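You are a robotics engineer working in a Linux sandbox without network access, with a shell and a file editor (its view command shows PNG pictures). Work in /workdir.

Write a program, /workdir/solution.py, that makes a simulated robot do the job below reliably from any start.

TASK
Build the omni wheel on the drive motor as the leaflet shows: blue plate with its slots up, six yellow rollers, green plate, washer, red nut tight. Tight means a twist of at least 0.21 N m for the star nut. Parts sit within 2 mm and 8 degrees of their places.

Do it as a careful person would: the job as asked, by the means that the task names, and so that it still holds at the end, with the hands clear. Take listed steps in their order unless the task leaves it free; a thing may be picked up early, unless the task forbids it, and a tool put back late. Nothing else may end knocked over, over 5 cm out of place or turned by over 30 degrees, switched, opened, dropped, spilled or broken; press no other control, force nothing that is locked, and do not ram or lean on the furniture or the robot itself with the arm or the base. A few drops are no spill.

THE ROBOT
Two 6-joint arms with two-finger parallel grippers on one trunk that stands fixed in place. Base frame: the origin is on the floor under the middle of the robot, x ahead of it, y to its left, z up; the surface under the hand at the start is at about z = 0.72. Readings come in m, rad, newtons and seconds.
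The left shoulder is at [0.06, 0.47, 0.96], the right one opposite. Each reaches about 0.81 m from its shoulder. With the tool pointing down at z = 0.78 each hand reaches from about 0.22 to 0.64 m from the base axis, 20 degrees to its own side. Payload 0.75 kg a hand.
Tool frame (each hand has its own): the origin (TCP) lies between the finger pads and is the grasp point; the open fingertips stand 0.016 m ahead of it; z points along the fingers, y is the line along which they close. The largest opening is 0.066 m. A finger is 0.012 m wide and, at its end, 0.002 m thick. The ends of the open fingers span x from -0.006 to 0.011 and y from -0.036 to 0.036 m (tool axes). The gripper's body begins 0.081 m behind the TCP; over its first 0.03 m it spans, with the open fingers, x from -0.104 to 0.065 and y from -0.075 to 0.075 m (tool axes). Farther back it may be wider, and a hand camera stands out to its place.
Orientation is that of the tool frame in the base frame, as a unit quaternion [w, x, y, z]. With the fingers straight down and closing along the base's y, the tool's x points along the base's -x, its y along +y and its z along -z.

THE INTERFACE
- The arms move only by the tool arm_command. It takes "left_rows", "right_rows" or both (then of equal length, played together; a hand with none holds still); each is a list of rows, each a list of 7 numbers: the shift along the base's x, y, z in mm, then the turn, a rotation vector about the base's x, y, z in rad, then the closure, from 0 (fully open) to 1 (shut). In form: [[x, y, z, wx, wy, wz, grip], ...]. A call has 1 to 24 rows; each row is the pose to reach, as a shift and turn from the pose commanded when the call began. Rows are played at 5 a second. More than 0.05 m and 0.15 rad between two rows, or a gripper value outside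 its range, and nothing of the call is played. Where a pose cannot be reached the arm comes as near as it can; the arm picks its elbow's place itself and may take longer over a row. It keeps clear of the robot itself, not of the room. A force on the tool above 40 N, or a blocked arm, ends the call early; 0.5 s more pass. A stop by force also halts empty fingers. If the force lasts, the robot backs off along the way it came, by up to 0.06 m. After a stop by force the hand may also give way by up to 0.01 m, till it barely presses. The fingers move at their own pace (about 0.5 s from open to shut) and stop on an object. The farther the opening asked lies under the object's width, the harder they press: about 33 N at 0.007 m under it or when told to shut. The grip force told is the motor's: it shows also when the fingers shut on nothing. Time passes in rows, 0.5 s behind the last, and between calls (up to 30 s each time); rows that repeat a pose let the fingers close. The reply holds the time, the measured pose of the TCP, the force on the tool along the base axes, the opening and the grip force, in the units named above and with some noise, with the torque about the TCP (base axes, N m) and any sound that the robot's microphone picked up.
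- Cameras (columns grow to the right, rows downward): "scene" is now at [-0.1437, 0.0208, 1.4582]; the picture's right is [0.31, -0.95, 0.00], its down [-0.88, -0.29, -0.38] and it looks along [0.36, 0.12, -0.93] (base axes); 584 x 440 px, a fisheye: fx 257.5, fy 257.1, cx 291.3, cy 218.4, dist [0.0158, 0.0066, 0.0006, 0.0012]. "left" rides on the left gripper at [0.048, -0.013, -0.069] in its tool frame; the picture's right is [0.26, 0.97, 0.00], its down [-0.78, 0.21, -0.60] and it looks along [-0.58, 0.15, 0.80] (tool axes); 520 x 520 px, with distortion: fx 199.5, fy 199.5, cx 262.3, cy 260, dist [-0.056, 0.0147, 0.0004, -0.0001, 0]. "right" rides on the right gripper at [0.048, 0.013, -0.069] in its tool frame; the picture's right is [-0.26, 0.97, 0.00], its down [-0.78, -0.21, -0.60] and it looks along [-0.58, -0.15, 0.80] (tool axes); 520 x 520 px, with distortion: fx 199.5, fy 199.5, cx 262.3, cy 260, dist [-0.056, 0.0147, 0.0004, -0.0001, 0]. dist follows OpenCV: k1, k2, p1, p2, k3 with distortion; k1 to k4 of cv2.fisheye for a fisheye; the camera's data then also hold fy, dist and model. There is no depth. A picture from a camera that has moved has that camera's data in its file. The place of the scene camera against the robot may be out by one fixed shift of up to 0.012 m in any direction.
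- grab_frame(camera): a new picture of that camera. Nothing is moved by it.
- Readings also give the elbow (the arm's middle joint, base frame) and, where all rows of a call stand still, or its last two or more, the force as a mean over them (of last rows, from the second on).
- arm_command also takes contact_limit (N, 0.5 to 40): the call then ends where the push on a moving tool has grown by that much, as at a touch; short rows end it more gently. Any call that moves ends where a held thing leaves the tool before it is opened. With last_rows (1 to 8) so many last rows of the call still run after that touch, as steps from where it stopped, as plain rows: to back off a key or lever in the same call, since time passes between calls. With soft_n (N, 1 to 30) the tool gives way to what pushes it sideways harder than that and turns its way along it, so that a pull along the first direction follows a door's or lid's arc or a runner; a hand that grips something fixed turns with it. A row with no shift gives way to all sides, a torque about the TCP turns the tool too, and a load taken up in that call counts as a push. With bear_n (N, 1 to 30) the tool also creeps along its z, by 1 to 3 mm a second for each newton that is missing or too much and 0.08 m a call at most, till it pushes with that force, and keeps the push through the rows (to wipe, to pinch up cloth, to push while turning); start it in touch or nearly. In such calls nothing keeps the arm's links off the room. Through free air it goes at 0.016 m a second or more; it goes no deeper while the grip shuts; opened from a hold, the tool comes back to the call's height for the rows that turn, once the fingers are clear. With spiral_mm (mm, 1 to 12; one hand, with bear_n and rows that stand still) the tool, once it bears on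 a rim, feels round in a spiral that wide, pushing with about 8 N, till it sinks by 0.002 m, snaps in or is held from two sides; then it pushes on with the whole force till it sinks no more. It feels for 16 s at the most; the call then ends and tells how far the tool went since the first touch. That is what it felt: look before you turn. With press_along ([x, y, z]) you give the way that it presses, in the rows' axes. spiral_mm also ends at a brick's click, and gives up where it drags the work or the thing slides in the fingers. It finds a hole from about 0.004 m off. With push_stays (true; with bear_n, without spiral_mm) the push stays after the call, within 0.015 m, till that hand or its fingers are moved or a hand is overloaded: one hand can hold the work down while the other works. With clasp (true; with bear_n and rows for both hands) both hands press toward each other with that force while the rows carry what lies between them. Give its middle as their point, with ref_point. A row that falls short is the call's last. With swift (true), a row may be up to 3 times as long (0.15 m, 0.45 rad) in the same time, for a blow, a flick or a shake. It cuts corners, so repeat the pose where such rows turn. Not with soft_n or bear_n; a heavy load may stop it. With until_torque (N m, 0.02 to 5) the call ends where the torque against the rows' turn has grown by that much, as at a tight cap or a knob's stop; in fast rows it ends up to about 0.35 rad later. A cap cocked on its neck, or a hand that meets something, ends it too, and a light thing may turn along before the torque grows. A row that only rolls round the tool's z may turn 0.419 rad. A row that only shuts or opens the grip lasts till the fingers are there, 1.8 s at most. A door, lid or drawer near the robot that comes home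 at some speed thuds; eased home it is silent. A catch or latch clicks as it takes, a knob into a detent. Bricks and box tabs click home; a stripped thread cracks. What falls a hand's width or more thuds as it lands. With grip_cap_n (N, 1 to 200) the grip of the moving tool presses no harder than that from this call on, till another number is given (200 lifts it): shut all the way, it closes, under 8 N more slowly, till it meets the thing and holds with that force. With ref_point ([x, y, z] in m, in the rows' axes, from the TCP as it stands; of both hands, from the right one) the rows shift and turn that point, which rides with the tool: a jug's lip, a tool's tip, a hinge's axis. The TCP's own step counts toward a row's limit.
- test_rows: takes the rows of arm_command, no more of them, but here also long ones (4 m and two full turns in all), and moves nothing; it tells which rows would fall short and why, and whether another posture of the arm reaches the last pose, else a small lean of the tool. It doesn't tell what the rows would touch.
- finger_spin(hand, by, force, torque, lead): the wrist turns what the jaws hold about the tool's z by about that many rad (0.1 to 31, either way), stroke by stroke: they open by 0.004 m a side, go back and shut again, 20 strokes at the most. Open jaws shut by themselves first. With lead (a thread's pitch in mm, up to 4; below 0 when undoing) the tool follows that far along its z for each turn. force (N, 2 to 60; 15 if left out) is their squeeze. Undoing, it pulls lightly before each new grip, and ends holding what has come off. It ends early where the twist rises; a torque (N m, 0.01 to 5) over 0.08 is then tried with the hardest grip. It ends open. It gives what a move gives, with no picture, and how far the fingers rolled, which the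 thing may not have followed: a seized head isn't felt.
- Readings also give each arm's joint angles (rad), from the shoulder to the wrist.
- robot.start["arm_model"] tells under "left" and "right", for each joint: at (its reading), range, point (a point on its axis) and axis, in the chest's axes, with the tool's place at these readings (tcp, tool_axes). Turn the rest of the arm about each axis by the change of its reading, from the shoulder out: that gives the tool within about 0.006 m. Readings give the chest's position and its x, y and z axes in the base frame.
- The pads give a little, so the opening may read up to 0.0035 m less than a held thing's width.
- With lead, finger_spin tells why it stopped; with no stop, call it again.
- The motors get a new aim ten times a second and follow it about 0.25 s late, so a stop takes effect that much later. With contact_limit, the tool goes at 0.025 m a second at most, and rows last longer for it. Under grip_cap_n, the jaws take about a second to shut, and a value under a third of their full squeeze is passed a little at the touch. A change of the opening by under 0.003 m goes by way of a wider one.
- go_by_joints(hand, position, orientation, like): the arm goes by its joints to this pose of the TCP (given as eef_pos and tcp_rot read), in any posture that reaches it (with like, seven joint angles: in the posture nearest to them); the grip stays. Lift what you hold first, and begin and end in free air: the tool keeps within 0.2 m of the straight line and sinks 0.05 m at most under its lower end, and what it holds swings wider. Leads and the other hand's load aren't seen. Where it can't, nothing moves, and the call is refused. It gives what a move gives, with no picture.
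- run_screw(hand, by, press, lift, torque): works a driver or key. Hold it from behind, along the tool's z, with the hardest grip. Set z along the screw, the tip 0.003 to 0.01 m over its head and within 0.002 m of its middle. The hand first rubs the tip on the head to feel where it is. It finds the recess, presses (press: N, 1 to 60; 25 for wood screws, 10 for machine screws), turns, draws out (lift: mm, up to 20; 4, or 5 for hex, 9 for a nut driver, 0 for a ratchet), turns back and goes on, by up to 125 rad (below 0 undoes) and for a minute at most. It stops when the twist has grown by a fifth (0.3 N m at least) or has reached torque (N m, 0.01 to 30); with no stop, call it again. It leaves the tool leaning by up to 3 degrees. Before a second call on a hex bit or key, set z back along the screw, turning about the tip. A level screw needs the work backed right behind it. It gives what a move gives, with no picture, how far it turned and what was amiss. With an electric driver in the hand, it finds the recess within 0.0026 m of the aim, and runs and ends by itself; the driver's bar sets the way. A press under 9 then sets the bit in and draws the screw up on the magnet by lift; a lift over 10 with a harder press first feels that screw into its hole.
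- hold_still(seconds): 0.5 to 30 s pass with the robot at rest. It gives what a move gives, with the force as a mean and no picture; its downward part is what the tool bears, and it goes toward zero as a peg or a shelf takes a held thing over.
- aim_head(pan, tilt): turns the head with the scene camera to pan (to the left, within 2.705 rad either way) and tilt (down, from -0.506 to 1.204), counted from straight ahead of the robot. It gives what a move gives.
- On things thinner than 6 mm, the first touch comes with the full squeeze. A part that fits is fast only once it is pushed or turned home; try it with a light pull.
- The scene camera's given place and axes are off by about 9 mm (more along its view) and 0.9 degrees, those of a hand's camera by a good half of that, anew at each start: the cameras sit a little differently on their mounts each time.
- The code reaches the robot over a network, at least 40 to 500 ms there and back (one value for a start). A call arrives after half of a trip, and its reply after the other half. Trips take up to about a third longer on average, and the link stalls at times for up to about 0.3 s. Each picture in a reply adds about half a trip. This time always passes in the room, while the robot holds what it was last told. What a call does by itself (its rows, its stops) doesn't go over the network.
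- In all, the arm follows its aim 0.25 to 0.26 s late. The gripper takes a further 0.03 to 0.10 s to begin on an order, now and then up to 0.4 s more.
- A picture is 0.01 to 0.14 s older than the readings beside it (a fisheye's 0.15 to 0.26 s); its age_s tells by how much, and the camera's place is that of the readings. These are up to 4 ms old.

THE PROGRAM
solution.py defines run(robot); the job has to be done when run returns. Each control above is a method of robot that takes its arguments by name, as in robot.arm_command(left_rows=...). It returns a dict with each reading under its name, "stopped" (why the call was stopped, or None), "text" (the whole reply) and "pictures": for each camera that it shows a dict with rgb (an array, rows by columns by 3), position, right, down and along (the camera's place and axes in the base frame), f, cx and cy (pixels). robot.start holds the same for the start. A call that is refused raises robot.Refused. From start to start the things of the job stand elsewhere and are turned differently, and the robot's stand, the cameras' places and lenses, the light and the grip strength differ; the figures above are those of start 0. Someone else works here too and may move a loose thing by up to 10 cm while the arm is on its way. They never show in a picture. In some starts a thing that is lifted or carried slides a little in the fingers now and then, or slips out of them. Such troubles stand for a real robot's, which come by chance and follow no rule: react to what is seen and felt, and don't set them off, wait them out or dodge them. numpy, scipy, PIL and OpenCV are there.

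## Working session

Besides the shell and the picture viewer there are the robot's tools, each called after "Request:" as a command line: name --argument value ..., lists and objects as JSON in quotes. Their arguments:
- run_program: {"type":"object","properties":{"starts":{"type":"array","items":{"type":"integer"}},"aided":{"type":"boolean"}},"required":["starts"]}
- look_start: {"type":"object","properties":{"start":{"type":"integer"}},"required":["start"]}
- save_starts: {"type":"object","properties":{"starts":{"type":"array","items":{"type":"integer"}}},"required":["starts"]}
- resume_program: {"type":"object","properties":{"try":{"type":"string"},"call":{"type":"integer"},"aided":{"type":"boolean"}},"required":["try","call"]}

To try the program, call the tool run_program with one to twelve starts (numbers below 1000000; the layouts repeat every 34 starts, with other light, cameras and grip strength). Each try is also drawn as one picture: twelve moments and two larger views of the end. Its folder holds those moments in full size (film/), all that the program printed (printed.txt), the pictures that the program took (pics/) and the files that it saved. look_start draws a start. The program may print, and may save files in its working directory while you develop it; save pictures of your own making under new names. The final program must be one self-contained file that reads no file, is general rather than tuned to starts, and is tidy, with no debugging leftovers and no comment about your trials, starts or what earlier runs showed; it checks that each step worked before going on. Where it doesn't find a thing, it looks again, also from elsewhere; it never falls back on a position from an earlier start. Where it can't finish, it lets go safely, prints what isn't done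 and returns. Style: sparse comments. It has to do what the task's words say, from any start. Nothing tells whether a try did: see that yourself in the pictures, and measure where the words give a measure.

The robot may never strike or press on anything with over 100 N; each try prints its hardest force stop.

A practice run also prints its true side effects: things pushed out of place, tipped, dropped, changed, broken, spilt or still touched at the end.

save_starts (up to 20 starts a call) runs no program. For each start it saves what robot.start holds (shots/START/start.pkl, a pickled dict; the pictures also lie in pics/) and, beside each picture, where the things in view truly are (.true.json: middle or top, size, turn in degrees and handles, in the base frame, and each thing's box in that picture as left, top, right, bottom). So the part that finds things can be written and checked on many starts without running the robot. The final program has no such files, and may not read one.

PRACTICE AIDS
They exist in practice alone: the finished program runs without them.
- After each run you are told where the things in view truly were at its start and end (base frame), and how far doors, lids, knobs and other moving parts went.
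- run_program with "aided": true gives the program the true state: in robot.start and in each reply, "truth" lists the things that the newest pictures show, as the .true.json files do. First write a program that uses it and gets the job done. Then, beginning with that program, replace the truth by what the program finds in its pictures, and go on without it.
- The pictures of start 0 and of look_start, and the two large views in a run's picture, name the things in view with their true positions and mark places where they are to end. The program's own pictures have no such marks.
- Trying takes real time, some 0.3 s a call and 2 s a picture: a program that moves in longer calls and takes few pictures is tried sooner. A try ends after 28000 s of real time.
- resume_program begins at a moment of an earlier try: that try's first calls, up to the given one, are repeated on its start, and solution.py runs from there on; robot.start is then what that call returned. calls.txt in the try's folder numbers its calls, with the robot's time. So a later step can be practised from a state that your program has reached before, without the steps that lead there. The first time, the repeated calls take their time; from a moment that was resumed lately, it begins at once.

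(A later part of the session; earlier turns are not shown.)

```bash
cd /workdir; cat src/k_job.py
```

```text
# ---------------------------------------------------------------- the job

HOVER = 38 * MM
RELAY = 25.0
# The twist that counts as tight, with some to spare for the noise of the readings.
FIRM = 0.33
WHEEL = Shape([lathe([(46, 77), (46, 98), (16, 107)], 12)], 1.0)
WHEEL_ROOM = Shape([lathe([(56, 66), (56, 112), (22, 145)], 12)], 1.0)
ORDER = (BLUE, ROLLER, GREEN, WASHER, NUT)


class Seat:
    """A place for a part: the pose T on a base thing, or in the base frame.

    Heights count in mm from there. The part touches nothing above the first of the stages, at the others
    the robot feels whether it still follows, and it may stop short by slack. The fingers stay above floor."""

    def __init__(self, kind, base, T, stages, slack=1.6, floor=-100, twins=None):
        self.kind, self.base, self.T, self.twins = kind, base, T, twins or kind.twins
        self.stages, self.slack, self.floor = np.array(stages) * MM, slack * MM, floor * MM
        self.hover = self.stages[0] + 29 * MM
        self.part, self.tries = None, 0

    def place(self):
        return self.base.T @ self.T if self.base else self.T

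    def tool(self, grip, up=0.0):
        """The tool's pose, grip being that in the part's frame."""
        place = self.place()
        T = place @ grip
        lowest = apply(T, TIP)[2] - TIP_HALF * abs(T[2, 0]) - 0.015 * abs(T[2, 1])
        return shifted(T, max(up, place[2, 3] + self.floor + 0.6 * MM - lowest) * UP)

    def holds(self, thing):
        d = min((gap(self.place() @ twin, thing.T) for twin in self.twins), key=lambda d: np.linalg.norm(d[3:]))
        L("sits", mmdeg(d), thing)
        wide, tilt = (3 * MM, 0.15) if self.kind is ROLLER else (2.2 * MM, 0.11)
        return (np.linalg.norm(d[:2]) < wide and d[2] < self.slack + 0.5 * MM
                and np.linalg.norm(d[3:5]) < tilt and abs(d[5]) < 0.3)


class Bench:
    """The table with all that is known to be on it, and the ways of getting about and looking."""

    def __init__(self, robot):
        self.robot = robot
        self.arms = [Arm(robot, name) for name in HANDS]
        self.gauge = Gauge(self.arms)
        self.motor = self.active = self.clear = self.head_view = None
        self.beside = pose(-BESIDE_LEAFLET)
        self.head_shift = np.zeros(3)
        self.margin = 0.025
        self.loose, self.seats, self.leads = [], [], {}
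        self.missing = False

    def room(self):
        return pose(np.r_[self.motor.T[:2, 3], TABLE], rz(heading(self.motor.T[:3, 0])))

    def leaflet(self):
        return self.room() @ self.beside

    def obstacles(self, *without):
        things = [(t.kind.shape, t.T) for t in self.gauge.things if not t.holder and t not in without]
        return [(WALL, self.room()), (DECK, pose()), (STAND, self.leaflet())] + things

    def hand(self, arm, margin=0.0):
        load = (arm.held.kind, arm.held.T) if arm.held else ()
        return Hand(arm.opening, margin + self.margin + 6 * MM * min(arm.knocks, 2), *load)

    @staticmethod
    def home(arm):
        return arm.chain.ik(pose((0.27, arm.chain.shoulder[1], 1.0), facing(0)))

    def travel(self, arm, q):
        if self.active is not arm:
            self.park()
        self.active = arm
        router = Router(arm.true, arm.q, q, self.hand(arm), self.obstacles())
        way, pace = router.plain(), 0.04
        if way is None:
            way, pace = router.winding(), 0.01
        if way is None:
            raise Trouble("there is no clear way")
        self.clear = None
        arm.follow([s for a, b in zip(way, way[1:]) for s in arm.divide(a, b, pace)], settle=2)
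        self.clear = arm.tool()[2, 3]

    def park(self):
        if self.active:
            self.travel(self.active, self.home(self.active))
        self.active = None

    def nearest(self, p):
        return min(self.arms, key=lambda arm: max(np.linalg.norm((p - arm.true.shoulder)[:2]), 0.55)
                   - 0.02 * (arm is self.active))

    def picture(self, arm):
        return self.gauge.take(arm, self.robot.grab_frame(camera=arm.name)["pictures"][arm.name])

    def look_at(self, arm, p, distance=0.11, swing=0.0):
        """A picture of the point p, taken about that far from the fingers."""
        toward = heading(p - arm.true.shoulder)
        for yaws, farther in (([swing], 0), ([swing / 2], 0), ([0, -0.5, 0.5], 0), ([0, -0.5, 0.5], 0.04), ([0], 0.1)):
            turns = [facing(toward + yaw, lean) for yaw in yaws for lean in np.arange(0, 1.01, 0.125)]
            poses = [pose(p - R[:, 2] * (distance + farther), R) for R in turns]
            _, i = easiest(arm, poses, self.hand(arm, 0.01), self.obstacles(), most_lean=1.05)
            if i is not None:
                self.travel(arm, arm.angles(poses[i]))
                return self.picture(arm)
        raise Trouble("a place is out of sight")

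    def head_picture(self):
        self.park()
        self.head_view = View(self.robot.grab_frame(camera="scene")["pictures"]["scene"])
        self.head_view.T = shifted(self.head_view.T, self.head_shift)
        return self.head_view

    def survey(self):
        """Finds the leaflet and the motor beside it, roughly."""
        for pan, tilt in ((0, 0.9), (0.25, 0.8), (-0.25, 1.0)):
            self.robot.aim_head(pan=pan, tilt=tilt)
            leaflet, score = find_leaflet(self.head_picture())
            if score > 0.3:
                break
        else:
            raise Hopeless("the leaflet and the motor are not in sight")
        self.correct_head((TABLE - leaflet[2, 3]) * UP)
        self.motor = Thing(MOTOR, pose(find_motor(self.head_view, shifted(leaflet, self.head_shift))))
        self.gauge.expect(self.motor, [16, 16, 2, 2, 2, 15])

    def correct_head(self, shift):
        self.head_shift = self.head_shift + shift
        self.head_view.T = shifted(self.head_view.T, shift)

    def note_leads(self, strength=0.45):
        """Notes where parts seem to lie in the head's last picture."""
        covers = [(STAND_ROOM, self.leaflet()), (WHEEL_ROOM, self.room())]
        for kind in (BLUE, ROLLER, GREEN, NUT):
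            self.leads[kind] = sightings(self.head_view, kind, self.room(), covers, strength)
        L("leads", {kind.name: len(p) for kind, p in self.leads.items()})

    def tune(self, arm):
        """Learns an arm's errors from looks at the motor and at its own fingers.

        Gives the pictures that show the motor, posed in the motor's frame, or none if that didn't work."""
        shots, views = [self.gauge.take(arm, self.robot.start["pictures"][arm.name])], []
        for distance, swing in ((0.15, 0.0), (0.11, 0.8), (0.11, -0.8), (0.2, 0.4), (0.2, -0.4), (0.13, 0.0)):
            guess = self.motor.T
            try:
                view = self.look_at(arm, guess[:3, 3] + 0.06 * UP, distance, swing)
            except Trouble:
                continue
            shots.append(view)
            if self.gauge.measure(view, self.motor, 0.66, askew=True):
                views.append((view, inv(self.motor.T) @ view.T))
                self.correct_head((self.motor.T - guess)[:3, 3] * [1, 1, 0])
            if len(views) > 2 and self.gauge.find_fingers(shots, 0.93):
                break
        else:
            if len(views) < 2 or not self.gauge.find_fingers(shots, 0.75):
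                return []
        for view, T in views:
            view.T = T
        return [view for view, _ in views]

    def retune(self):
        for arm in sorted(self.arms, key=lambda arm: arm is not self.active):
            self.gauge.distrust(arm)
            arm.jaws(arm.WIDE)
            self.tune(arm)

    def begin(self):
        for arm in self.arms:
            arm.pin(arm.q + [0, -0.15, 0.12, 0, 0.03, 0])
            arm.follow(arm.divide(arm.q, self.home(arm), 0.045), False)
        self.survey()
        views = {arm: self.tune(arm) for arm in self.arms}
        self.arms = [arm for arm in self.arms if views[arm]]
        if not self.arms:
            raise Hopeless("the motor can't be made out")
        self.beside = place_leaflet(sum(views.values(), []), self.beside)
        self.margin = 0.0
        self.note_leads()
        L("motor", self.motor, "leaflet", self.leaflet()[:2, 3], heading(self.leaflet()[:3, 0]) / DEG, len(self.arms))

    def drop(self, thing):
        self.gauge.forget(thing)
        self.loose = [t for t in self.loose if t is not thing]
        for seat in self.seats:
            if seat.part is thing:
                seat.part = None

    def lose(self, thing):
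        """Gives a thing up as missing; it will be looked for around where it was."""
        p = thing.place()[:3, 3]
        self.drop(thing)
        self.leads.setdefault(thing.kind, []).insert(0, np.r_[p[:2], TABLE + 0.01])
        self.missing |= np.linalg.norm((p - self.motor.T[:3, 3])[:2]) < 0.07

    def lying(self, kind):
        return [t for t in self.loose if t.kind is kind]

    def overlaps(self, thing):
        others = [t for t in self.gauge.things if t is not thing and not t.holder]
        return any(np.linalg.norm((t.T - thing.T)[:3, 3]) < min(t.kind.radius, thing.kind.radius)
                   for t in others if t.kind is thing.kind or not self.aloft(t))

    @staticmethod
    def aloft(thing):
        return thing.T[2, 3] > TABLE + 0.05

    def spot(self, view, wanted, tumbled=False):
        """Takes in the loose parts that a hand's picture shows well; the wanted kind may lie tilted."""
        for thing in self.loose:
            if self.gauge.in_sight(view, thing) > 0.7 and not self.gauge.track(view, thing):
                self.drop(thing)
        for kind in (BLUE, GREEN, NUT, ROLLER, WASHER):
            covers = [(view.fingers, view.arm.tool()), (STAND_ROOM, self.leaflet())] + self.obstacles()[3:]
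            covers += [(WHEEL_ROOM, self.room())] * any(seat.part for seat in self.seats)
            if kind is not WASHER:
                points = sightings(view, kind, self.room(), covers)
            elif wanted in (BLUE, WASHER):
                points = washer_sightings(view, self.room(), covers)
            else:
                continue
            for p in points:
                if kind is ROLLER or not self.lying(kind):
                    self.identify(view, kind, p, tumbled and kind is wanted)

    def identify(self, view, kind, p, tumbled):
        sight = p - view.T[:3, 3]
        thing = Thing(kind, pose(p + (kind.rest - kind.height / 2) * UP))
        if np.linalg.norm(sight) > 0.33 or self.overlaps(thing):
            return
        lean = 150 if tumbled else 120 if kind is ROLLER else 30
        self.gauge.expect(thing, [3, 3, 3, lean, lean, 200], (0.025 if tumbled else 0.011) * sight / sight[2])
        share = 0.65 if kind.colour or self.aloft(thing) else 0.8
        if (self.gauge.measure(view, thing, share, turns=kind.tumbles if tumbled else kind.turns)
                and self.gauge.in_sight(view, thing, 0) > 0.45 and not self.overlaps(thing)
                and (kind is not WASHER or is_washer(view, inv(view.T) @ thing.T, 0.4) and not is_wooden(view, thing.T))):
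            self.gauge.level(thing)
            self.loose.append(thing)
            L("spotted", thing)
        else:
            self.gauge.forget(thing)

    def inspect(self, p, kind, distance=0.12, swing=0.0, tumbled=False):
        arm = self.nearest(p)
        arm.jaws(arm.WIDE)
        with suppress(Trouble):
            self.spot(self.look_at(arm, p, distance, swing), kind, tumbled)

    def look_at_wheel(self, swing):
        p = self.motor.T[:3, 3] + HUB_TOP * UP
        arm = self.nearest(p)
        arm.jaws(arm.WIDE)
        view = self.look_at(arm, p, 0.075, swing)
        self.gauge.measure(view, self.motor, 0.45)
        return view

    def scan(self, seats):
        """Looks for a missing part on these seats and elsewhere on the wheel."""
        kind = seats[0].kind
        places = [seat.place()[:3, 3] + (kind.height / 2 - kind.rest) * UP for seat in seats]
        for swing in (0.7, -0.7, 0):
            if any(map(self.aloft, self.lying(kind))):
                break
            view = self.look_at_wheel(swing)
            for p, tumbled in product(places, (False, True)):
                self.identify(view, kind, p, tumbled)
            covers = [(view.fingers, view.arm.tool()), (SHAFT, self.motor.T)]
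            covers += [(kind.shape, t.T) for t in self.gauge.things if t.kind is kind]
            for p in wheel_sightings(view, kind, self.room(), covers):
                self.identify(view, kind, p, True)
        self.missing = False

    def follow_leads(self, kind, wanted, swings=(0.0,)):
        leads = self.leads.setdefault(kind, [])
        while leads and len(self.lying(kind)) < wanted:
            p = leads.pop(0)
            for swing in swings:
                if all(np.linalg.norm((t.T[:3, 3] - p)[:2]) > 0.02 for t in self.lying(kind)):
                    self.inspect(p, kind, 0.12, swing, swing != 0)

    def search(self, seats):
        """Looks for loose parts for these seats, ever more widely as long as none is known."""
        kind, wanted = seats[0].kind, len(seats)
        if self.missing:
            self.scan(seats)
        self.follow_leads(kind, wanted)
        for strength in (0.45, 0.15):
            if not self.lying(kind) and kind.colour:
                self.head_picture()
                self.note_leads(strength)
                self.follow_leads(kind, wanted, (0.0, 0.7, -0.7))
        around = [(0.09, -0.05), (-0.08, -0.06), (-0.08, 0.06), (0.09, 0.05)]
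        sweep = around + [(x, y) for y in (-0.17, -0.3) for x in (-0.1, 0.09)] + [(-0.11, y) for y in (0.17, 0.31, 0.45)]
        for tumbled in (False, True):
            if tumbled and not self.lying(kind):
                self.scan(seats)
            for p in sweep:
                if self.lying(kind):
                    return
                self.inspect(apply(self.room(), (*p, 0)), kind, 0.16, 0.5 * tumbled, tumbled)
        if not self.lying(kind):
            raise Hopeless(f"no {kind.name} is to be seen")


class Job(Bench):
    def __init__(self, robot):
        super().__init__(robot)
        self.setbacks, self.blocked, self.trim, self.pinches = [], [], {}, {}
        self.plan = None
        self.fails = 0
        self.tight = False

    # ------------------------------------------------------------ planning

    def taking(self, arm, thing, grip, wheel=False):
        """The strain of a grip on a thing, and the best pose of the tool for it in the thing's frame."""
        obstacles = self.obstacles(thing) + [(WHEEL, self.room())] * wheel
        if grip is PINCH:
            room, T, self.pinches[arm, thing] = pinch(arm, thing.T, obstacles, HOVER, self.pinches.get((arm, thing)))
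            L("pinch", arm.name, round(room / MM, 1), self.pinches[arm, thing])
            return (14 - room / MM, inv(thing.T) @ T) if room > -3 * MM else (np.inf, None)
        ways = [twin @ grip.T for twin in thing.kind.twins]
        strain, i = easiest(arm, [thing.T @ T for T in ways], Hand(grip.opening), obstacles, HOVER, 52 * DEG, True)
< truncated lines 328-553 >
...nd seat.kind is ROLLER:
            self.gauge.track(view, seat.base)
        elif seat.base and seat.kind is GREEN:
            self.gauge.loosen(seat.base, [0.3, 0.3, 0.1, 5, 5, 20])
            self.gauge.measure(view, seat.base, 0.5)

    def set_aside(self, arm, seats):
        thing = arm.held
        seat, twin = self.stopover(arm, seats)
        self.blocked.append((seat.T[:3, 3], 0.0))
        self.lower(arm, seat, twin)
        self.blocked.pop()
        if not self.let_go(arm, seat):
            self.lose(thing)

    def enter(self, thing, seats):
        """Counts a part as built if it sits on one of the seats."""
        for seat in seats:
            if seat.part is None and np.linalg.norm((seat.place() - thing.T)[:3, 3]) < 0.012 and seat.holds(thing):
                seat.part = thing
                self.loose.remove(thing)
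                return True
        return False

    def put(self, arm, seat, twin):
        thing = arm.held
        self.lower(arm, seat, twin)
        seen = self.let_go(arm, seat)
        for swing in (0.8, -0.8):
            if seen and self.enter(thing, [seat]):
                return
            self.gauge.loosen(thing, [1, 1, 2, 40, 40, 40])
            view = self.look_at_wheel(swing)
            self.review_base(view, seat)
            seen |= self.gauge.track(view, thing)
            # A roller among others may show too little of its outline, but it was felt to go in.
            seen |= thing.kind is ROLLER and swing < 0 and bool(self.gauge.shows(view, thing))
        if not seen:
            self.lose(thing)
        if not (seen and self.enter(thing, [seat])):
            raise Trouble(f"the {thing.kind.name} doesn't sit right")

    def check_rollers(self, closely):
        """Makes sure that all rollers still lie in their slots, or that each lies right."""
        doubts = {seat: 0 for seat in self.seats if seat.kind is ROLLER}
        for swing in (0.7, -0.7, 0):
            if doubts:
                view = self.look_at_wheel(swing)
                self.review_base(view, next(iter(doubts)))
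            for seat in list(doubts):
                right = self.gauge.shows(view, seat.part)
                if right and closely:
                    right = seat.holds(seat.part) if self.gauge.track(view, seat.part) else None
                L("roller", self.seats.index(seat), right)
                if right:
                    del doubts[seat]
                elif right is not None:
                    doubts[seat] += 1
        amiss = [seat for seat, count in doubts.items() if count > 1]
        for seat in amiss:
            self.lose(seat.part)
        if amiss:
            raise Trouble("a roller has left its slots")

    def step(self, seats):
        """Takes one part a step nearer to one of these empty seats."""
        arm, kind = self.active, seats[0].kind
        if not (arm and arm.held):
            if kind is GREEN and not any(map(self.aloft, self.lying(kind))):
                self.check_rollers(seats[0].tries > 2)
            if kind is BLUE and seats[0].tries > 2 and not any(map(self.aloft, self.lying(kind))):
                self.retune()
            self.search(seats)
            if any(self.enter(thing, seats) for thing in self.lying(kind)):
                return
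            arm, thing, grip, self.plan = self.choose(self.lying(kind), seats)
            L("plan", arm.name, thing, (list(kind.grips) + [PINCH]).index(grip), seats.index(self.plan))
            self.fetch(arm, thing, grip)
            L("checkpoint", self)
        if arm.grip.final and self.fails % 4 < 3:
            for seat in sorted(seats, key=lambda s: s is not self.plan):
                _, twin = self.placing(arm, seat, arm.grip, inv(arm.held.T))
                if twin is not None:
                    return self.put(arm, seat, twin)
        self.set_aside(arm, seats)
        raise Trouble(f"the {kind.name} has to be gripped anew")

    def look_behind(self):
        """Finds the parts that lie close around the motor or behind it."""
        spots = [apply(self.room(), (0.085, y, 0)) for y in (-0.04, 0.04)]
        for p in sorted(spots, key=lambda p: self.nearest(p) is not self.active):
            self.inspect(p, BLUE, 0.14)
        for kind, leads in self.leads.items():
            for p in leads:
                known = any(np.linalg.norm((t.T[:3, 3] - p)[:2]) < 0.02 for t in self.lying(kind))
                if self.in_shadow(p) and kind is not BLUE and not known:
                    self.inspect(p, kind)

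    def in_shadow(self, p):
        """Whether the wheel may be in the way of a hand that reaches for that point."""
        x, y, _ = apply(inv(self.room()), p)
        return x > -0.07 and abs(y) < 0.09 + 0.6 * max(x, 0)

    def clear_way(self):
        """Sets aside one of the parts that would be hard to get at beside the wheel; says whether there was one."""
        arm = self.active
        if not (arm and arm.held):
            hard = []
            for thing in self.loose:
                if thing.kind is not BLUE and self.in_shadow(thing.T[:3, 3]):
                    later, now = self.best_take(thing, True), self.best_take(thing)
                    L("shadow", thing, round(now[0], 1), round(later[0], 1))
                    if now[0] + 4 < later[0]:
                        hard.append((*now, thing))
            if not hard:
                return False
            _, arm, grip, thing = min(hard, key=lambda way: way[0])
            L("plan", arm.name, thing, (list(thing.kind.grips) + [PINCH]).index(grip), "aside")
            self.fetch(arm, thing, grip)
        plate = Thing(BLUE, self.seats_for(BLUE)[0].place())
        self.set_aside(arm, self.seats_for(arm.held.kind, plate))
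        return True

    def recover(self):
        """Gets the hand clear after a step that went wrong."""
        arm = self.active
        if arm is None:
            return
        arm.rest()
        if arm.held and arm.opening < arm.grip.width - 5 * MM:
            self.lose(arm.held)
            arm.held = None
        if not arm.held and arm.closure == 1:
            arm.jaws(arm.opening + 13 * MM)
        if self.clear and self.clear - arm.tool()[2, 3] > 8 * MM:
            arm.glide(pose(np.r_[arm.tool()[:2, 3], self.clear], arm.tool()[:3, :3]), free=False)

    def persist(self, action):
        """Repeats an action till it goes through."""
        for self.fails in range(14):
            try:
                if self.fails:
                    self.recover()
                L("checkpoint", self)
                return action()
            except (Trouble, self.robot.Refused) as trouble:
                L("trouble", trouble)
                reason = trouble
        raise Hopeless(reason)

    def seats_for(self, kind, plate=None):
        if kind is BLUE:
            return [Seat(kind, self.motor, pose(BLUE_TOP * UP, rz(SIXTH / 2)), (25.7, 18, 9, -0.5), 2)]
        if kind is ROLLER:
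            pocket = pose((POCKET, 0, -AXLE_DEPTH), rz(np.pi / 2))
            return [Seat(kind, plate, twin @ pocket, (12.5, 6, -0.3), floor=AXLE_DEPTH / MM) for twin in BLUE.twins]
        if kind is GREEN:
            return [Seat(kind, plate, pose(0.4 * MM * UP), (17.1, 10, 4, -0.7))]
        if kind is WASHER:
            return [Seat(kind, self.motor, pose(HUB_TOP * UP), (20.2, 12, 3), 7, floor=0)]
        return [Seat(kind, self.motor, pose(NUT_START * UP), (8, 1, -1.5), 2.5, twins=WASHER.twins)]

    def advance(self):
        """Does the next step of the leaflet."""
        for kind in ORDER:
            if all(seat.kind is not kind for seat in self.seats):
                self.seats += self.seats_for(kind, self.seats and self.seats[0].part)
            empty = [seat for seat in self.seats if seat.kind is kind and seat.part is None]
            if empty:
                return self.step(empty)
        self.tighten()

    # ------------------------------------------------------------ tightening

    def sweep(self, nut):
        """The arm and the grip for turning the nut, the yaw at which a stroke ends, and its greatest length."""
        best = (np.inf, None)
        for arm in self.arms:
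            yaws = heading(nut.T[:3, 3] - arm.true.shoulder) + np.arange(-9, 10) * 12 * DEG
            for grip in (grip for grip in NUT.grips if grip.final):
                strain = [easiest(arm, [pose(nut.T[:3, 3], rz(yaw)) @ grip.T], Hand(grip.opening),
                                  self.obstacles(nut), HOVER)[0] for yaw in yaws]
                for steps, extra in ((6, 3.0), (11, 0.0)):
                    worst = ndimage.maximum_filter1d(strain, steps + 1, mode="constant", cval=np.inf, origin=-((steps + 1) // 2))
                    total = worst.min() + extra + self.dislike(arm, grip, nut.T[:3, 3])
                    if total < best[0]:
                        best = (total, (arm, grip, yaws[worst.argmin()], steps * 12 * DEG))
        if best[1] is None:
            raise Hopeless("there is no room to turn the nut")
        L("strokes", best[0], best[1][0].name, NUT.grips.index(best[1][1]), best[1][2] / DEG, best[1][3] / DEG)
        return best[1]

    def about_nut(self, T, angle, sink=0.0):
        axis = pose(self.seats[-1].part.T[:3, 3])
        return axis @ pose(-sink * UP, rz(angle)) @ inv(axis) @ T

    def arc(self, arm, T, angle, pace, sink=0.0):
        """Joint angles that turn the tool about the nut's axis, from the pose T on."""
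        shares = np.linspace(0, 1, 2 + int(abs(angle) / pace))[1:]
        return [arm.angles(self.about_nut(T, angle * s, sink * s)) for s in shares]

    @staticmethod
    def twist(arm):
        return arm.reply[arm.name + "_ft_torque"][2]

    def firm_up(self, arm, angle, idle):
        """Turns on in small steps, feeling after each; says whether the twist has risen enough above the idle one."""
        if arm.adrift:
            arm.pin(arm.q)
        start, opening = arm.tool(), arm.opening
        aims, _ = arm.lead(self.arc(arm, start, -angle, 3 * DEG))
        done, count = 0, 3
        while done < len(aims):
            some = aims[done:done + count]
            arm.send(some + some[-1:] * 3)
            L("firm", round(gap(start, arm.tool())[5] / DEG, 1), self.twist(arm), arm.opening, arm.reply[arm.name + "_wrist_force"])
            rise = self.twist(arm) - idle
            if rise > FIRM or abs(arm.opening - opening) > 1.2 * MM:
                # A wider grip means that the fingers begin to ride up the lobes.
                return rise > 0.8 * FIRM
            done, count = done + count, 3 if done and rise < 0.15 else 1
        return False

    def tighten(self):
        nut, cover = self.seats[-1].part, self.seats[-3].part
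        arm, grip, end, room = self.sweep(nut)

        def length():
            return room - (end + room - heading(nut.T[:3, 0])) % SIXTH

        def start():
            return pose(nut.T[:3, 3], rz(end + length())) @ grip.T

        def height():
            return nut.T[2, 3] - cover.T[2, 3] - GREEN.height - WASHER.height

        self.setbacks.append((arm, grip, nut.T[:3, 3]))
        self.close_in(arm, nut, grip, lambda: inv(nut.T) @ start())
        heights, twists, met, askew = [], [0.12], False, 0
        while len(heights) < 90:
            heights.append(height())
            stalled = len(heights) > 5 and heights[-6] - height() < 0.6 * MM
            self.squeeze(arm, NUT, grip)
            before, wanted, firm = arm.tool(), length(), False
            if met or min(heights) < (1.5 if stalled else 0.9) * MM:
                met, firm = False, self.firm_up(arm, wanted, np.median(twists))
            else:
                try:
                    arm.follow(self.arc(arm, before, -wanted, 0.11, (4 if stalled else 1) * MM), False, until_torque=0.3)
                    twists.append(self.twist(arm))
                    met = twists[-1] > np.median(twists) + 0.15
                    firm = twists[-1] > np.median(twists) + 1.7 * FIRM
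                except Interrupted:
                    met = True
            turned = gap(before, arm.tool())[5]
            L("stroke", len(heights), round(wanted / DEG), round(turned / DEG, 1), "height", round(height() / MM, 2), arm.opening,
              arm.reply[arm.name + "_ft_torque"], arm.reply[arm.name + "_wrist_force"], met, firm)
            if arm.opening < grip.width - 5 * MM:
                raise Trouble("the fingers have slipped off the nut")
            if firm and height() > 2 * MM:
                # Stiff so high up, the nut has gone on askew.
                askew += 1
                if askew > 3:
                    raise Hopeless("the nut binds before it is down")
                arm.follow(self.arc(arm, arm.tool(), room - wanted - turned, 0.11), False)
                turned, firm = gap(before, arm.tool())[5], False
            arm.jaws(grip.opening)
            nut.T = nudged(nut.T, np.array([0, 0, turned * PITCH / (2 * np.pi), 0, 0, turned]))
            if firm:
                self.tight = True
                return
            self.wind_back(arm, start())
            view = self.picture(arm)
            self.gauge.measure(view, cover, 0.45)
            self.gauge.loosen(nut, [0.1, 0.1, 0.2, 3, 3, 60])
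            if not self.gauge.measure(view, nut, 0.45):
                raise Trouble("the nut can't be made out")
            L("miss", mmdeg(gap(arm.tool(), start())), nut)
            if abs(gap(arm.tool(), start())[5]) > 0.08:
                self.wind_back(arm, start())
            for _ in range(2):
                if np.linalg.norm(apply(start(), TIP) - apply(arm.tool(), TIP)) > 1.2 * MM:
                    arm.slide(apply(start(), TIP), TIP, 0.1, False)
            if len(heights) % 6 == 5:
                L("checkpoint", self)
        raise Hopeless("the nut doesn't come tight")

    def wind_back(self, arm, T):
        """Swings the open fingers round the nut to the pose T."""
        angle = gap(arm.tool(), T)[5]
        arm.follow(self.arc(arm, self.about_nut(T, -angle), angle, 0.13), False)

    # ------------------------------------------------------------ the whole

    def assemble(self):
        for _ in range(8):
            if self.seats or not self.persist(self.clear_way):
                break
        for _ in range(30):
            if not self.tight:
                self.persist(self.advance)

    def build(self):
        self.begin()
        self.look_behind()
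        self.assemble()

    def withdraw(self):
        """Sets down what is held and takes the hands clear."""
        self.recover()
        if self.active and self.active.held:
            self.set_aside(self.active, [])
        self.park()

    def undone(self):
        built = [seat.kind for seat in self.seats if seat.part]
        names = [kind.name + "s" * (kind is ROLLER) for kind in ORDER if built.count(kind) < (6 if kind is ROLLER else 1)]
        return ", ".join(names + ["tightening"])
```

```bash
cd /workdir; sed -n 325,556p src/k_job.py
```

```text
            return (14 - room / MM, inv(thing.T) @ T) if room > -3 * MM else (np.inf, None)
        ways = [twin @ grip.T for twin in thing.kind.twins]
        strain, i = easiest(arm, [thing.T @ T for T in ways], Hand(grip.opening), obstacles, HOVER, 52 * DEG, True)
        return strain + grip.skew, None if i is None else ways[i]

    def best_take(self, thing, wheel=False):
        """The least strain with which a thing can be taken, and the arm and the grip for it."""
        def ways(grips):
            return [(self.taking(arm, thing, grip, wheel)[0] + self.dislike(arm, grip, thing.T[:3, 3]), arm, grip)
                    for arm in self.arms for grip in grips]

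        found = ways(thing.kind.grips)
        if thing.kind is ROLLER and not wheel and min(way[0] for way in found) > 14:
            self.pinches = {key: start for key, start in self.pinches.items() if key[1] is not thing}
            found += ways([PINCH])
        return min(found, key=lambda way: way[0])

    def placing(self, arm, seat, grip, held):
        """The same for setting down a part on which the tool has the pose held; gives the part's turn.

        A roller may go in a little tilted, which lengthens the reach."""
        hand, obstacles, best = Hand(grip.width + 5 * MM), self.obstacles(seat.base), (np.inf, None)
        for tilt in (0, 4, -4, 8, -8) if seat.base and seat.kind is ROLLER else (0,):
            if best[0] > abs(tilt) + 2:
                twins = [pose(R=ry(tilt * DEG)) @ twin for twin in seat.twins]
                strain, i = easiest(arm, [seat.tool(twin @ held) for twin in twins], hand, obstacles, seat.hover)
                if strain + abs(tilt) < best[0]:
                    best = (strain + abs(tilt), twins[i])
        return best

    def dislike(self, arm, grip, p):
        """Extra strain for what has gone wrong at that place before."""
        return sum(1.5 + 3 * (g is grip) for a, g, at in self.setbacks if a is arm and np.linalg.norm(at - p) < 0.015)

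    def choose(self, things, seats):
        """The arm, thing, grip and seat to go on with."""
        kind = things[0].kind
        best = np.full((len(things), len(seats)), 1e3)
        ways = {}
        for arm in self.arms:
            for grip in kind.grips:
                take = [self.taking(arm, t, grip)[0] + self.dislike(arm, grip, t.T[:3, 3]) for t in things]
                if min(take) == np.inf:
                    continue
                put = [self.placing(arm, seat, grip, grip.T)[0] if grip.final else np.inf for seat in seats]
                strain = np.add.outer(take, np.minimum(put, RELAY)) + 0.3 * (arm is not self.active)
                ways.update({(i, j): (arm, things[i], grip, seats[j]) for i, j in np.argwhere(strain < best)})
                best = np.minimum(best, strain)
        pairs = [pair for pair in zip(*linear_sum_assignment(best)) if pair in ways]
        L("choose", best.round(1).tolist())
        if not pairs:
            for thing in things:
                strain, arm, grip = self.best_take(thing)
                if strain < np.inf:
                    return arm, thing, grip, seats[0]
            for thing in things:
                self.lose(thing)
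            raise Trouble(f"the {kind.name} is out of reach")

        def urgency(pair):
            arm, thing, _, seat = ways[pair]
            far = np.linalg.norm(seat.place()[:3, 3] - arm.true.shoulder)
            return self.aloft(thing), best[pair] < RELAY, arm is self.active, far

        return ways[max(pairs, key=urgency)]

    def free_spots(self, kind, arms):
        """Bare places on the table with room for a part, those handiest for the arms first."""
        X, free = bare_table(self.head_view, self.room())
        for p, radius in [(t.T[:3, 3], t.kind.radius) for t in self.gauge.things if not t.holder] + self.blocked:
            free = np.minimum(free, np.linalg.norm((X - p)[:, :2], axis=1) - radius)
        free = np.minimum(free, STAND.depth(apply(inv(self.leaflet()), X))) - kind.radius
        cost = sum(np.maximum(np.linalg.norm((X - arm.true.shoulder)[:, :2], axis=1), 0.53) for arm in arms)
        cost = np.where((free > 0.004) & on_table(self.room(), X, 0.045), cost - 4 * np.minimum(free, 0.025), np.inf)
        while cost.min() < np.inf:
            p = X[cost.argmin()]
            cost[np.linalg.norm(X - p, axis=1) < 0.03] = np.inf
            yield p

    def stopover(self, arm, seats):
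        """A place on the table for the part in the hand, from which it can be taken to one of the seats."""
        kind = arm.held.kind
        onward = [(min([np.inf] + [self.placing(other, seat, grip, grip.T)[0] for seat in seats]), other, grip)
                  for other in self.arms for grip in kind.grips if grip.final]
        onward = sorted((way for way in onward if way[0] < np.inf), key=lambda way: way[0])
        best = (np.inf, None, None)
        # A part that has swung round in the fingers may have to be set down on its edge.
        for turns in (kind.turns[::2], kind.tumbles):
            for n, p in enumerate(islice(self.free_spots(kind, [arm] + [way[1] for way in onward[:1]]), 60)):
                for R in rot(turns):
                    tilt = np.hypot(*R[:2, 2])
                    up = kind.rest + kind.radius * tilt
                    seat = Seat(kind, None, pose(p + up * UP, R), (9, 3, -1.5), 6, -up / MM)
                    put, twin = self.placing(arm, seat, arm.grip, inv(arm.held.T))
                    put += 6 * tilt
                    total = put + (RELAY if onward else 0)
                    for strain, other, grip in onward:
                        if put + strain + 1 < min(total, best[0]):
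                            lying = Thing(kind, pose(p + kind.rest * UP, rz(heading(R[:, 0]))))
                            total = min(total, put + strain + self.taking(other, lying, grip, not self.seats)[0])
                    best = min(best, (total, seat, twin), key=lambda b: b[0])
                if best[0] < 5 + 0.6 * n:
                    break
            if best[1]:
                L("stopover", best[0], n, best[1].T[:3, 3])
                return best[1:]
        raise Hopeless(f"there is no place to set the {kind.name} down")

    # ------------------------------------------------------------ handling

    def close_in(self, arm, thing, grip, choice):
        """Brings the open fingers around a thing; choice() gives the tool's pose in its frame."""
        arm.jaws(grip.opening)
        for looks in range(5):
            way = choice()
            if way is None:
                raise Trouble(f"the {thing.kind.name} can't be gripped that way")
            above = shifted(thing.T @ way, HOVER * UP)
            if np.abs(gap(arm.tool(), above) / np.repeat([0.005, 0.2], 3)).max() > 1 or arm.adrift:
                self.travel(arm, arm.angles(above))
                self.gauge.loosen(thing, [1.5, 1.5, 2.5, 20, 20, 30])
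            elif looks:
                break
            self.look_for(arm, thing)
        chosen = thing.T

        def aim(up):
            T = thing.T if grip.final else pose(thing.T[:3, 3], chosen[:3, :3])
            return shifted(T @ way, (up + self.trim.get((arm, grip), 0)) * UP)

        within = 3.5 if grip is PINCH else 1 if grip.final else 1.6
        arm.land(lambda: aim(2 * MM), TIP, grip.depth / MM + 2, lambda: self.look_for(arm, thing), within * MM)
        arm.slide(apply(aim(0), TIP), TIP, 0.1, False)

    def squeeze(self, arm, kind, grip):
        arm.jaws(0)
        L("closed", arm.opening, arm.squeeze)
        if not -5 * MM < arm.opening - grip.width < 2 * MM:
            # Too wide a grip has met something lower down, too narrow a one has passed over the part.
            trim = self.trim.get((arm, grip), 0) + np.sign(arm.opening - grip.width) * MM
            self.trim[arm, grip] = np.clip(trim, -1 * MM, 2 * MM)
            arm.jaws(max(grip.opening, arm.opening + 10 * MM))
            raise Trouble(f"the grip on the {kind.name} failed")

    def fetch(self, arm, thing, grip):
        self.setbacks.append((arm, grip, thing.T[:3, 3]))
        self.close_in(arm, thing, grip, lambda: self.taking(arm, thing, grip)[1])
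        self.squeeze(arm, thing.kind, grip)
        self.setbacks.pop()
        self.drop(thing)
        thing.T = inv(arm.tool()) @ thing.T
        thing.T[1, 3] = 0
        thing.holder, arm.held, arm.grip = arm, thing, grip
        self.gauge.expect(thing, [1, 0.4, 1, 30, 60, 30])
        arm.glide(shifted(arm.tool(), HOVER * UP), free=False)
        self.look_down(arm)

    def look_for(self, arm, thing):
        if not self.gauge.track(self.picture(arm), thing):
            self.lose(thing)
            raise Trouble(f"the {thing.kind.name} is no longer where it was")
        self.gauge.level(thing)
        L("seen", thing)

    def look_down(self, arm, seat=None):
        """Measures the part in the hand and what it is to go on."""
        view = self.picture(arm)
        if not self.gauge.track(view, arm.held) and (seat is None or seat.base):
            raise Trouble(f"the {arm.held.kind.name} can't be made out in the hand")
        L("held", mmdeg(min((gap(pose(), arm.held.T @ w @ arm.grip.T) for w in arm.held.kind.twins), key=lambda d: np.linalg.norm(d[3:]))), arm.held)
        if seat and seat.base:
            self.gauge.measure(view, self.motor, 0.45)
            self.review_base(view, seat)

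    def lower(self, arm, seat, twin):
        """Takes the part in the hand down to its seat."""
        thing = arm.held
        # The pictures tell least along the line of sight, so further tries vary the aim that way.
        sight = unit((seat.tool(twin @ inv(thing.T)) @ self.gauge.lens[arm.name])[:3, 2] * [1, 1, 0])
        vary = (0, 1.2, -1.2, 0, 2.2, -2.2)[seat.tries % 6] * MM * sight

        def aim(up):
            return shifted(seat.tool(twin @ inv(thing.T), up), vary)

        def height():
            return thing.place()[2, 3] - apply(aim(0), thing.T[:3, 3])[2]

        def astray():
            return seat.base and np.linalg.norm((thing.place()[:3, 3] - apply(aim(0), thing.T[:3, 3]))[:2]) > 5 * MM

        self.travel(arm, arm.angles(aim(seat.hover)))
        self.look_down(arm, seat)
        seat.tries += 1
        arm.land(lambda: aim(seat.stages[0]), thing.T[:3, 3], 8, lambda: self.look_down(arm, seat),
                 (0.65 if seat.base else 2) * MM)
        for up in seat.stages[1:]:
            enough = max(up + 2.5 * MM, seat.slack) if up > seat.stages[-1] else seat.slack
            for push in range(3):
                arm.slide(apply(aim(up), thing.T[:3, 3]), thing.T[:3, 3], 0.2, False)
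                if seat.base and not astray() and height() > (enough if push else max(enough, up + 3.5 * MM)):
                    L("wiggle", height() / MM)
                    arm.wiggle()
                    L("wiggled", height() / MM)
                if height() < enough or astray() or (push and height() > up + 3.5 * MM):
                    break
            if height() > enough or astray():
                L("down", height() / MM)
                arm.relax()
                raise Trouble(f"the {thing.kind.name} doesn't go down")
        L("down", height() / MM)

    def let_go(self, arm, seat):
        """Releases the part in the hand and rises; says whether it is then seen about there."""
        thing = arm.held
        arm.jaws(arm.grip.width + 5 * MM)
        thing.T, thing.holder, arm.held = thing.place(), None, None
        if seat.base:
            thing.T = pose(np.r_[thing.T[:2, 3], seat.place()[2, 3]], rz(heading(thing.T[:3, 0])))
        self.gauge.tie(thing, seat.base or self.motor, [1, 1, 2, 30, 30, 40])
        self.loose.append(thing)
        arm.glide(shifted(arm.tool(), seat.hover * UP), free=False)
        arm.jaws(arm.WIDE)
        view = self.picture(arm)
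        self.review_base(view, seat)
        return self.gauge.track(view, thing)

    def review_base(self, view, seat):
        """Measures the blue plate anew, which has some play on the shaft."""
        if seat.base and seat.kind is ROLLER:
            self.gauge.track(view, seat.base)
        elif seat.base and seat.kind is GREEN:
            self.gauge.loosen(seat.base, [0.3, 0.3, 0.1, 5, 5, 20])
```

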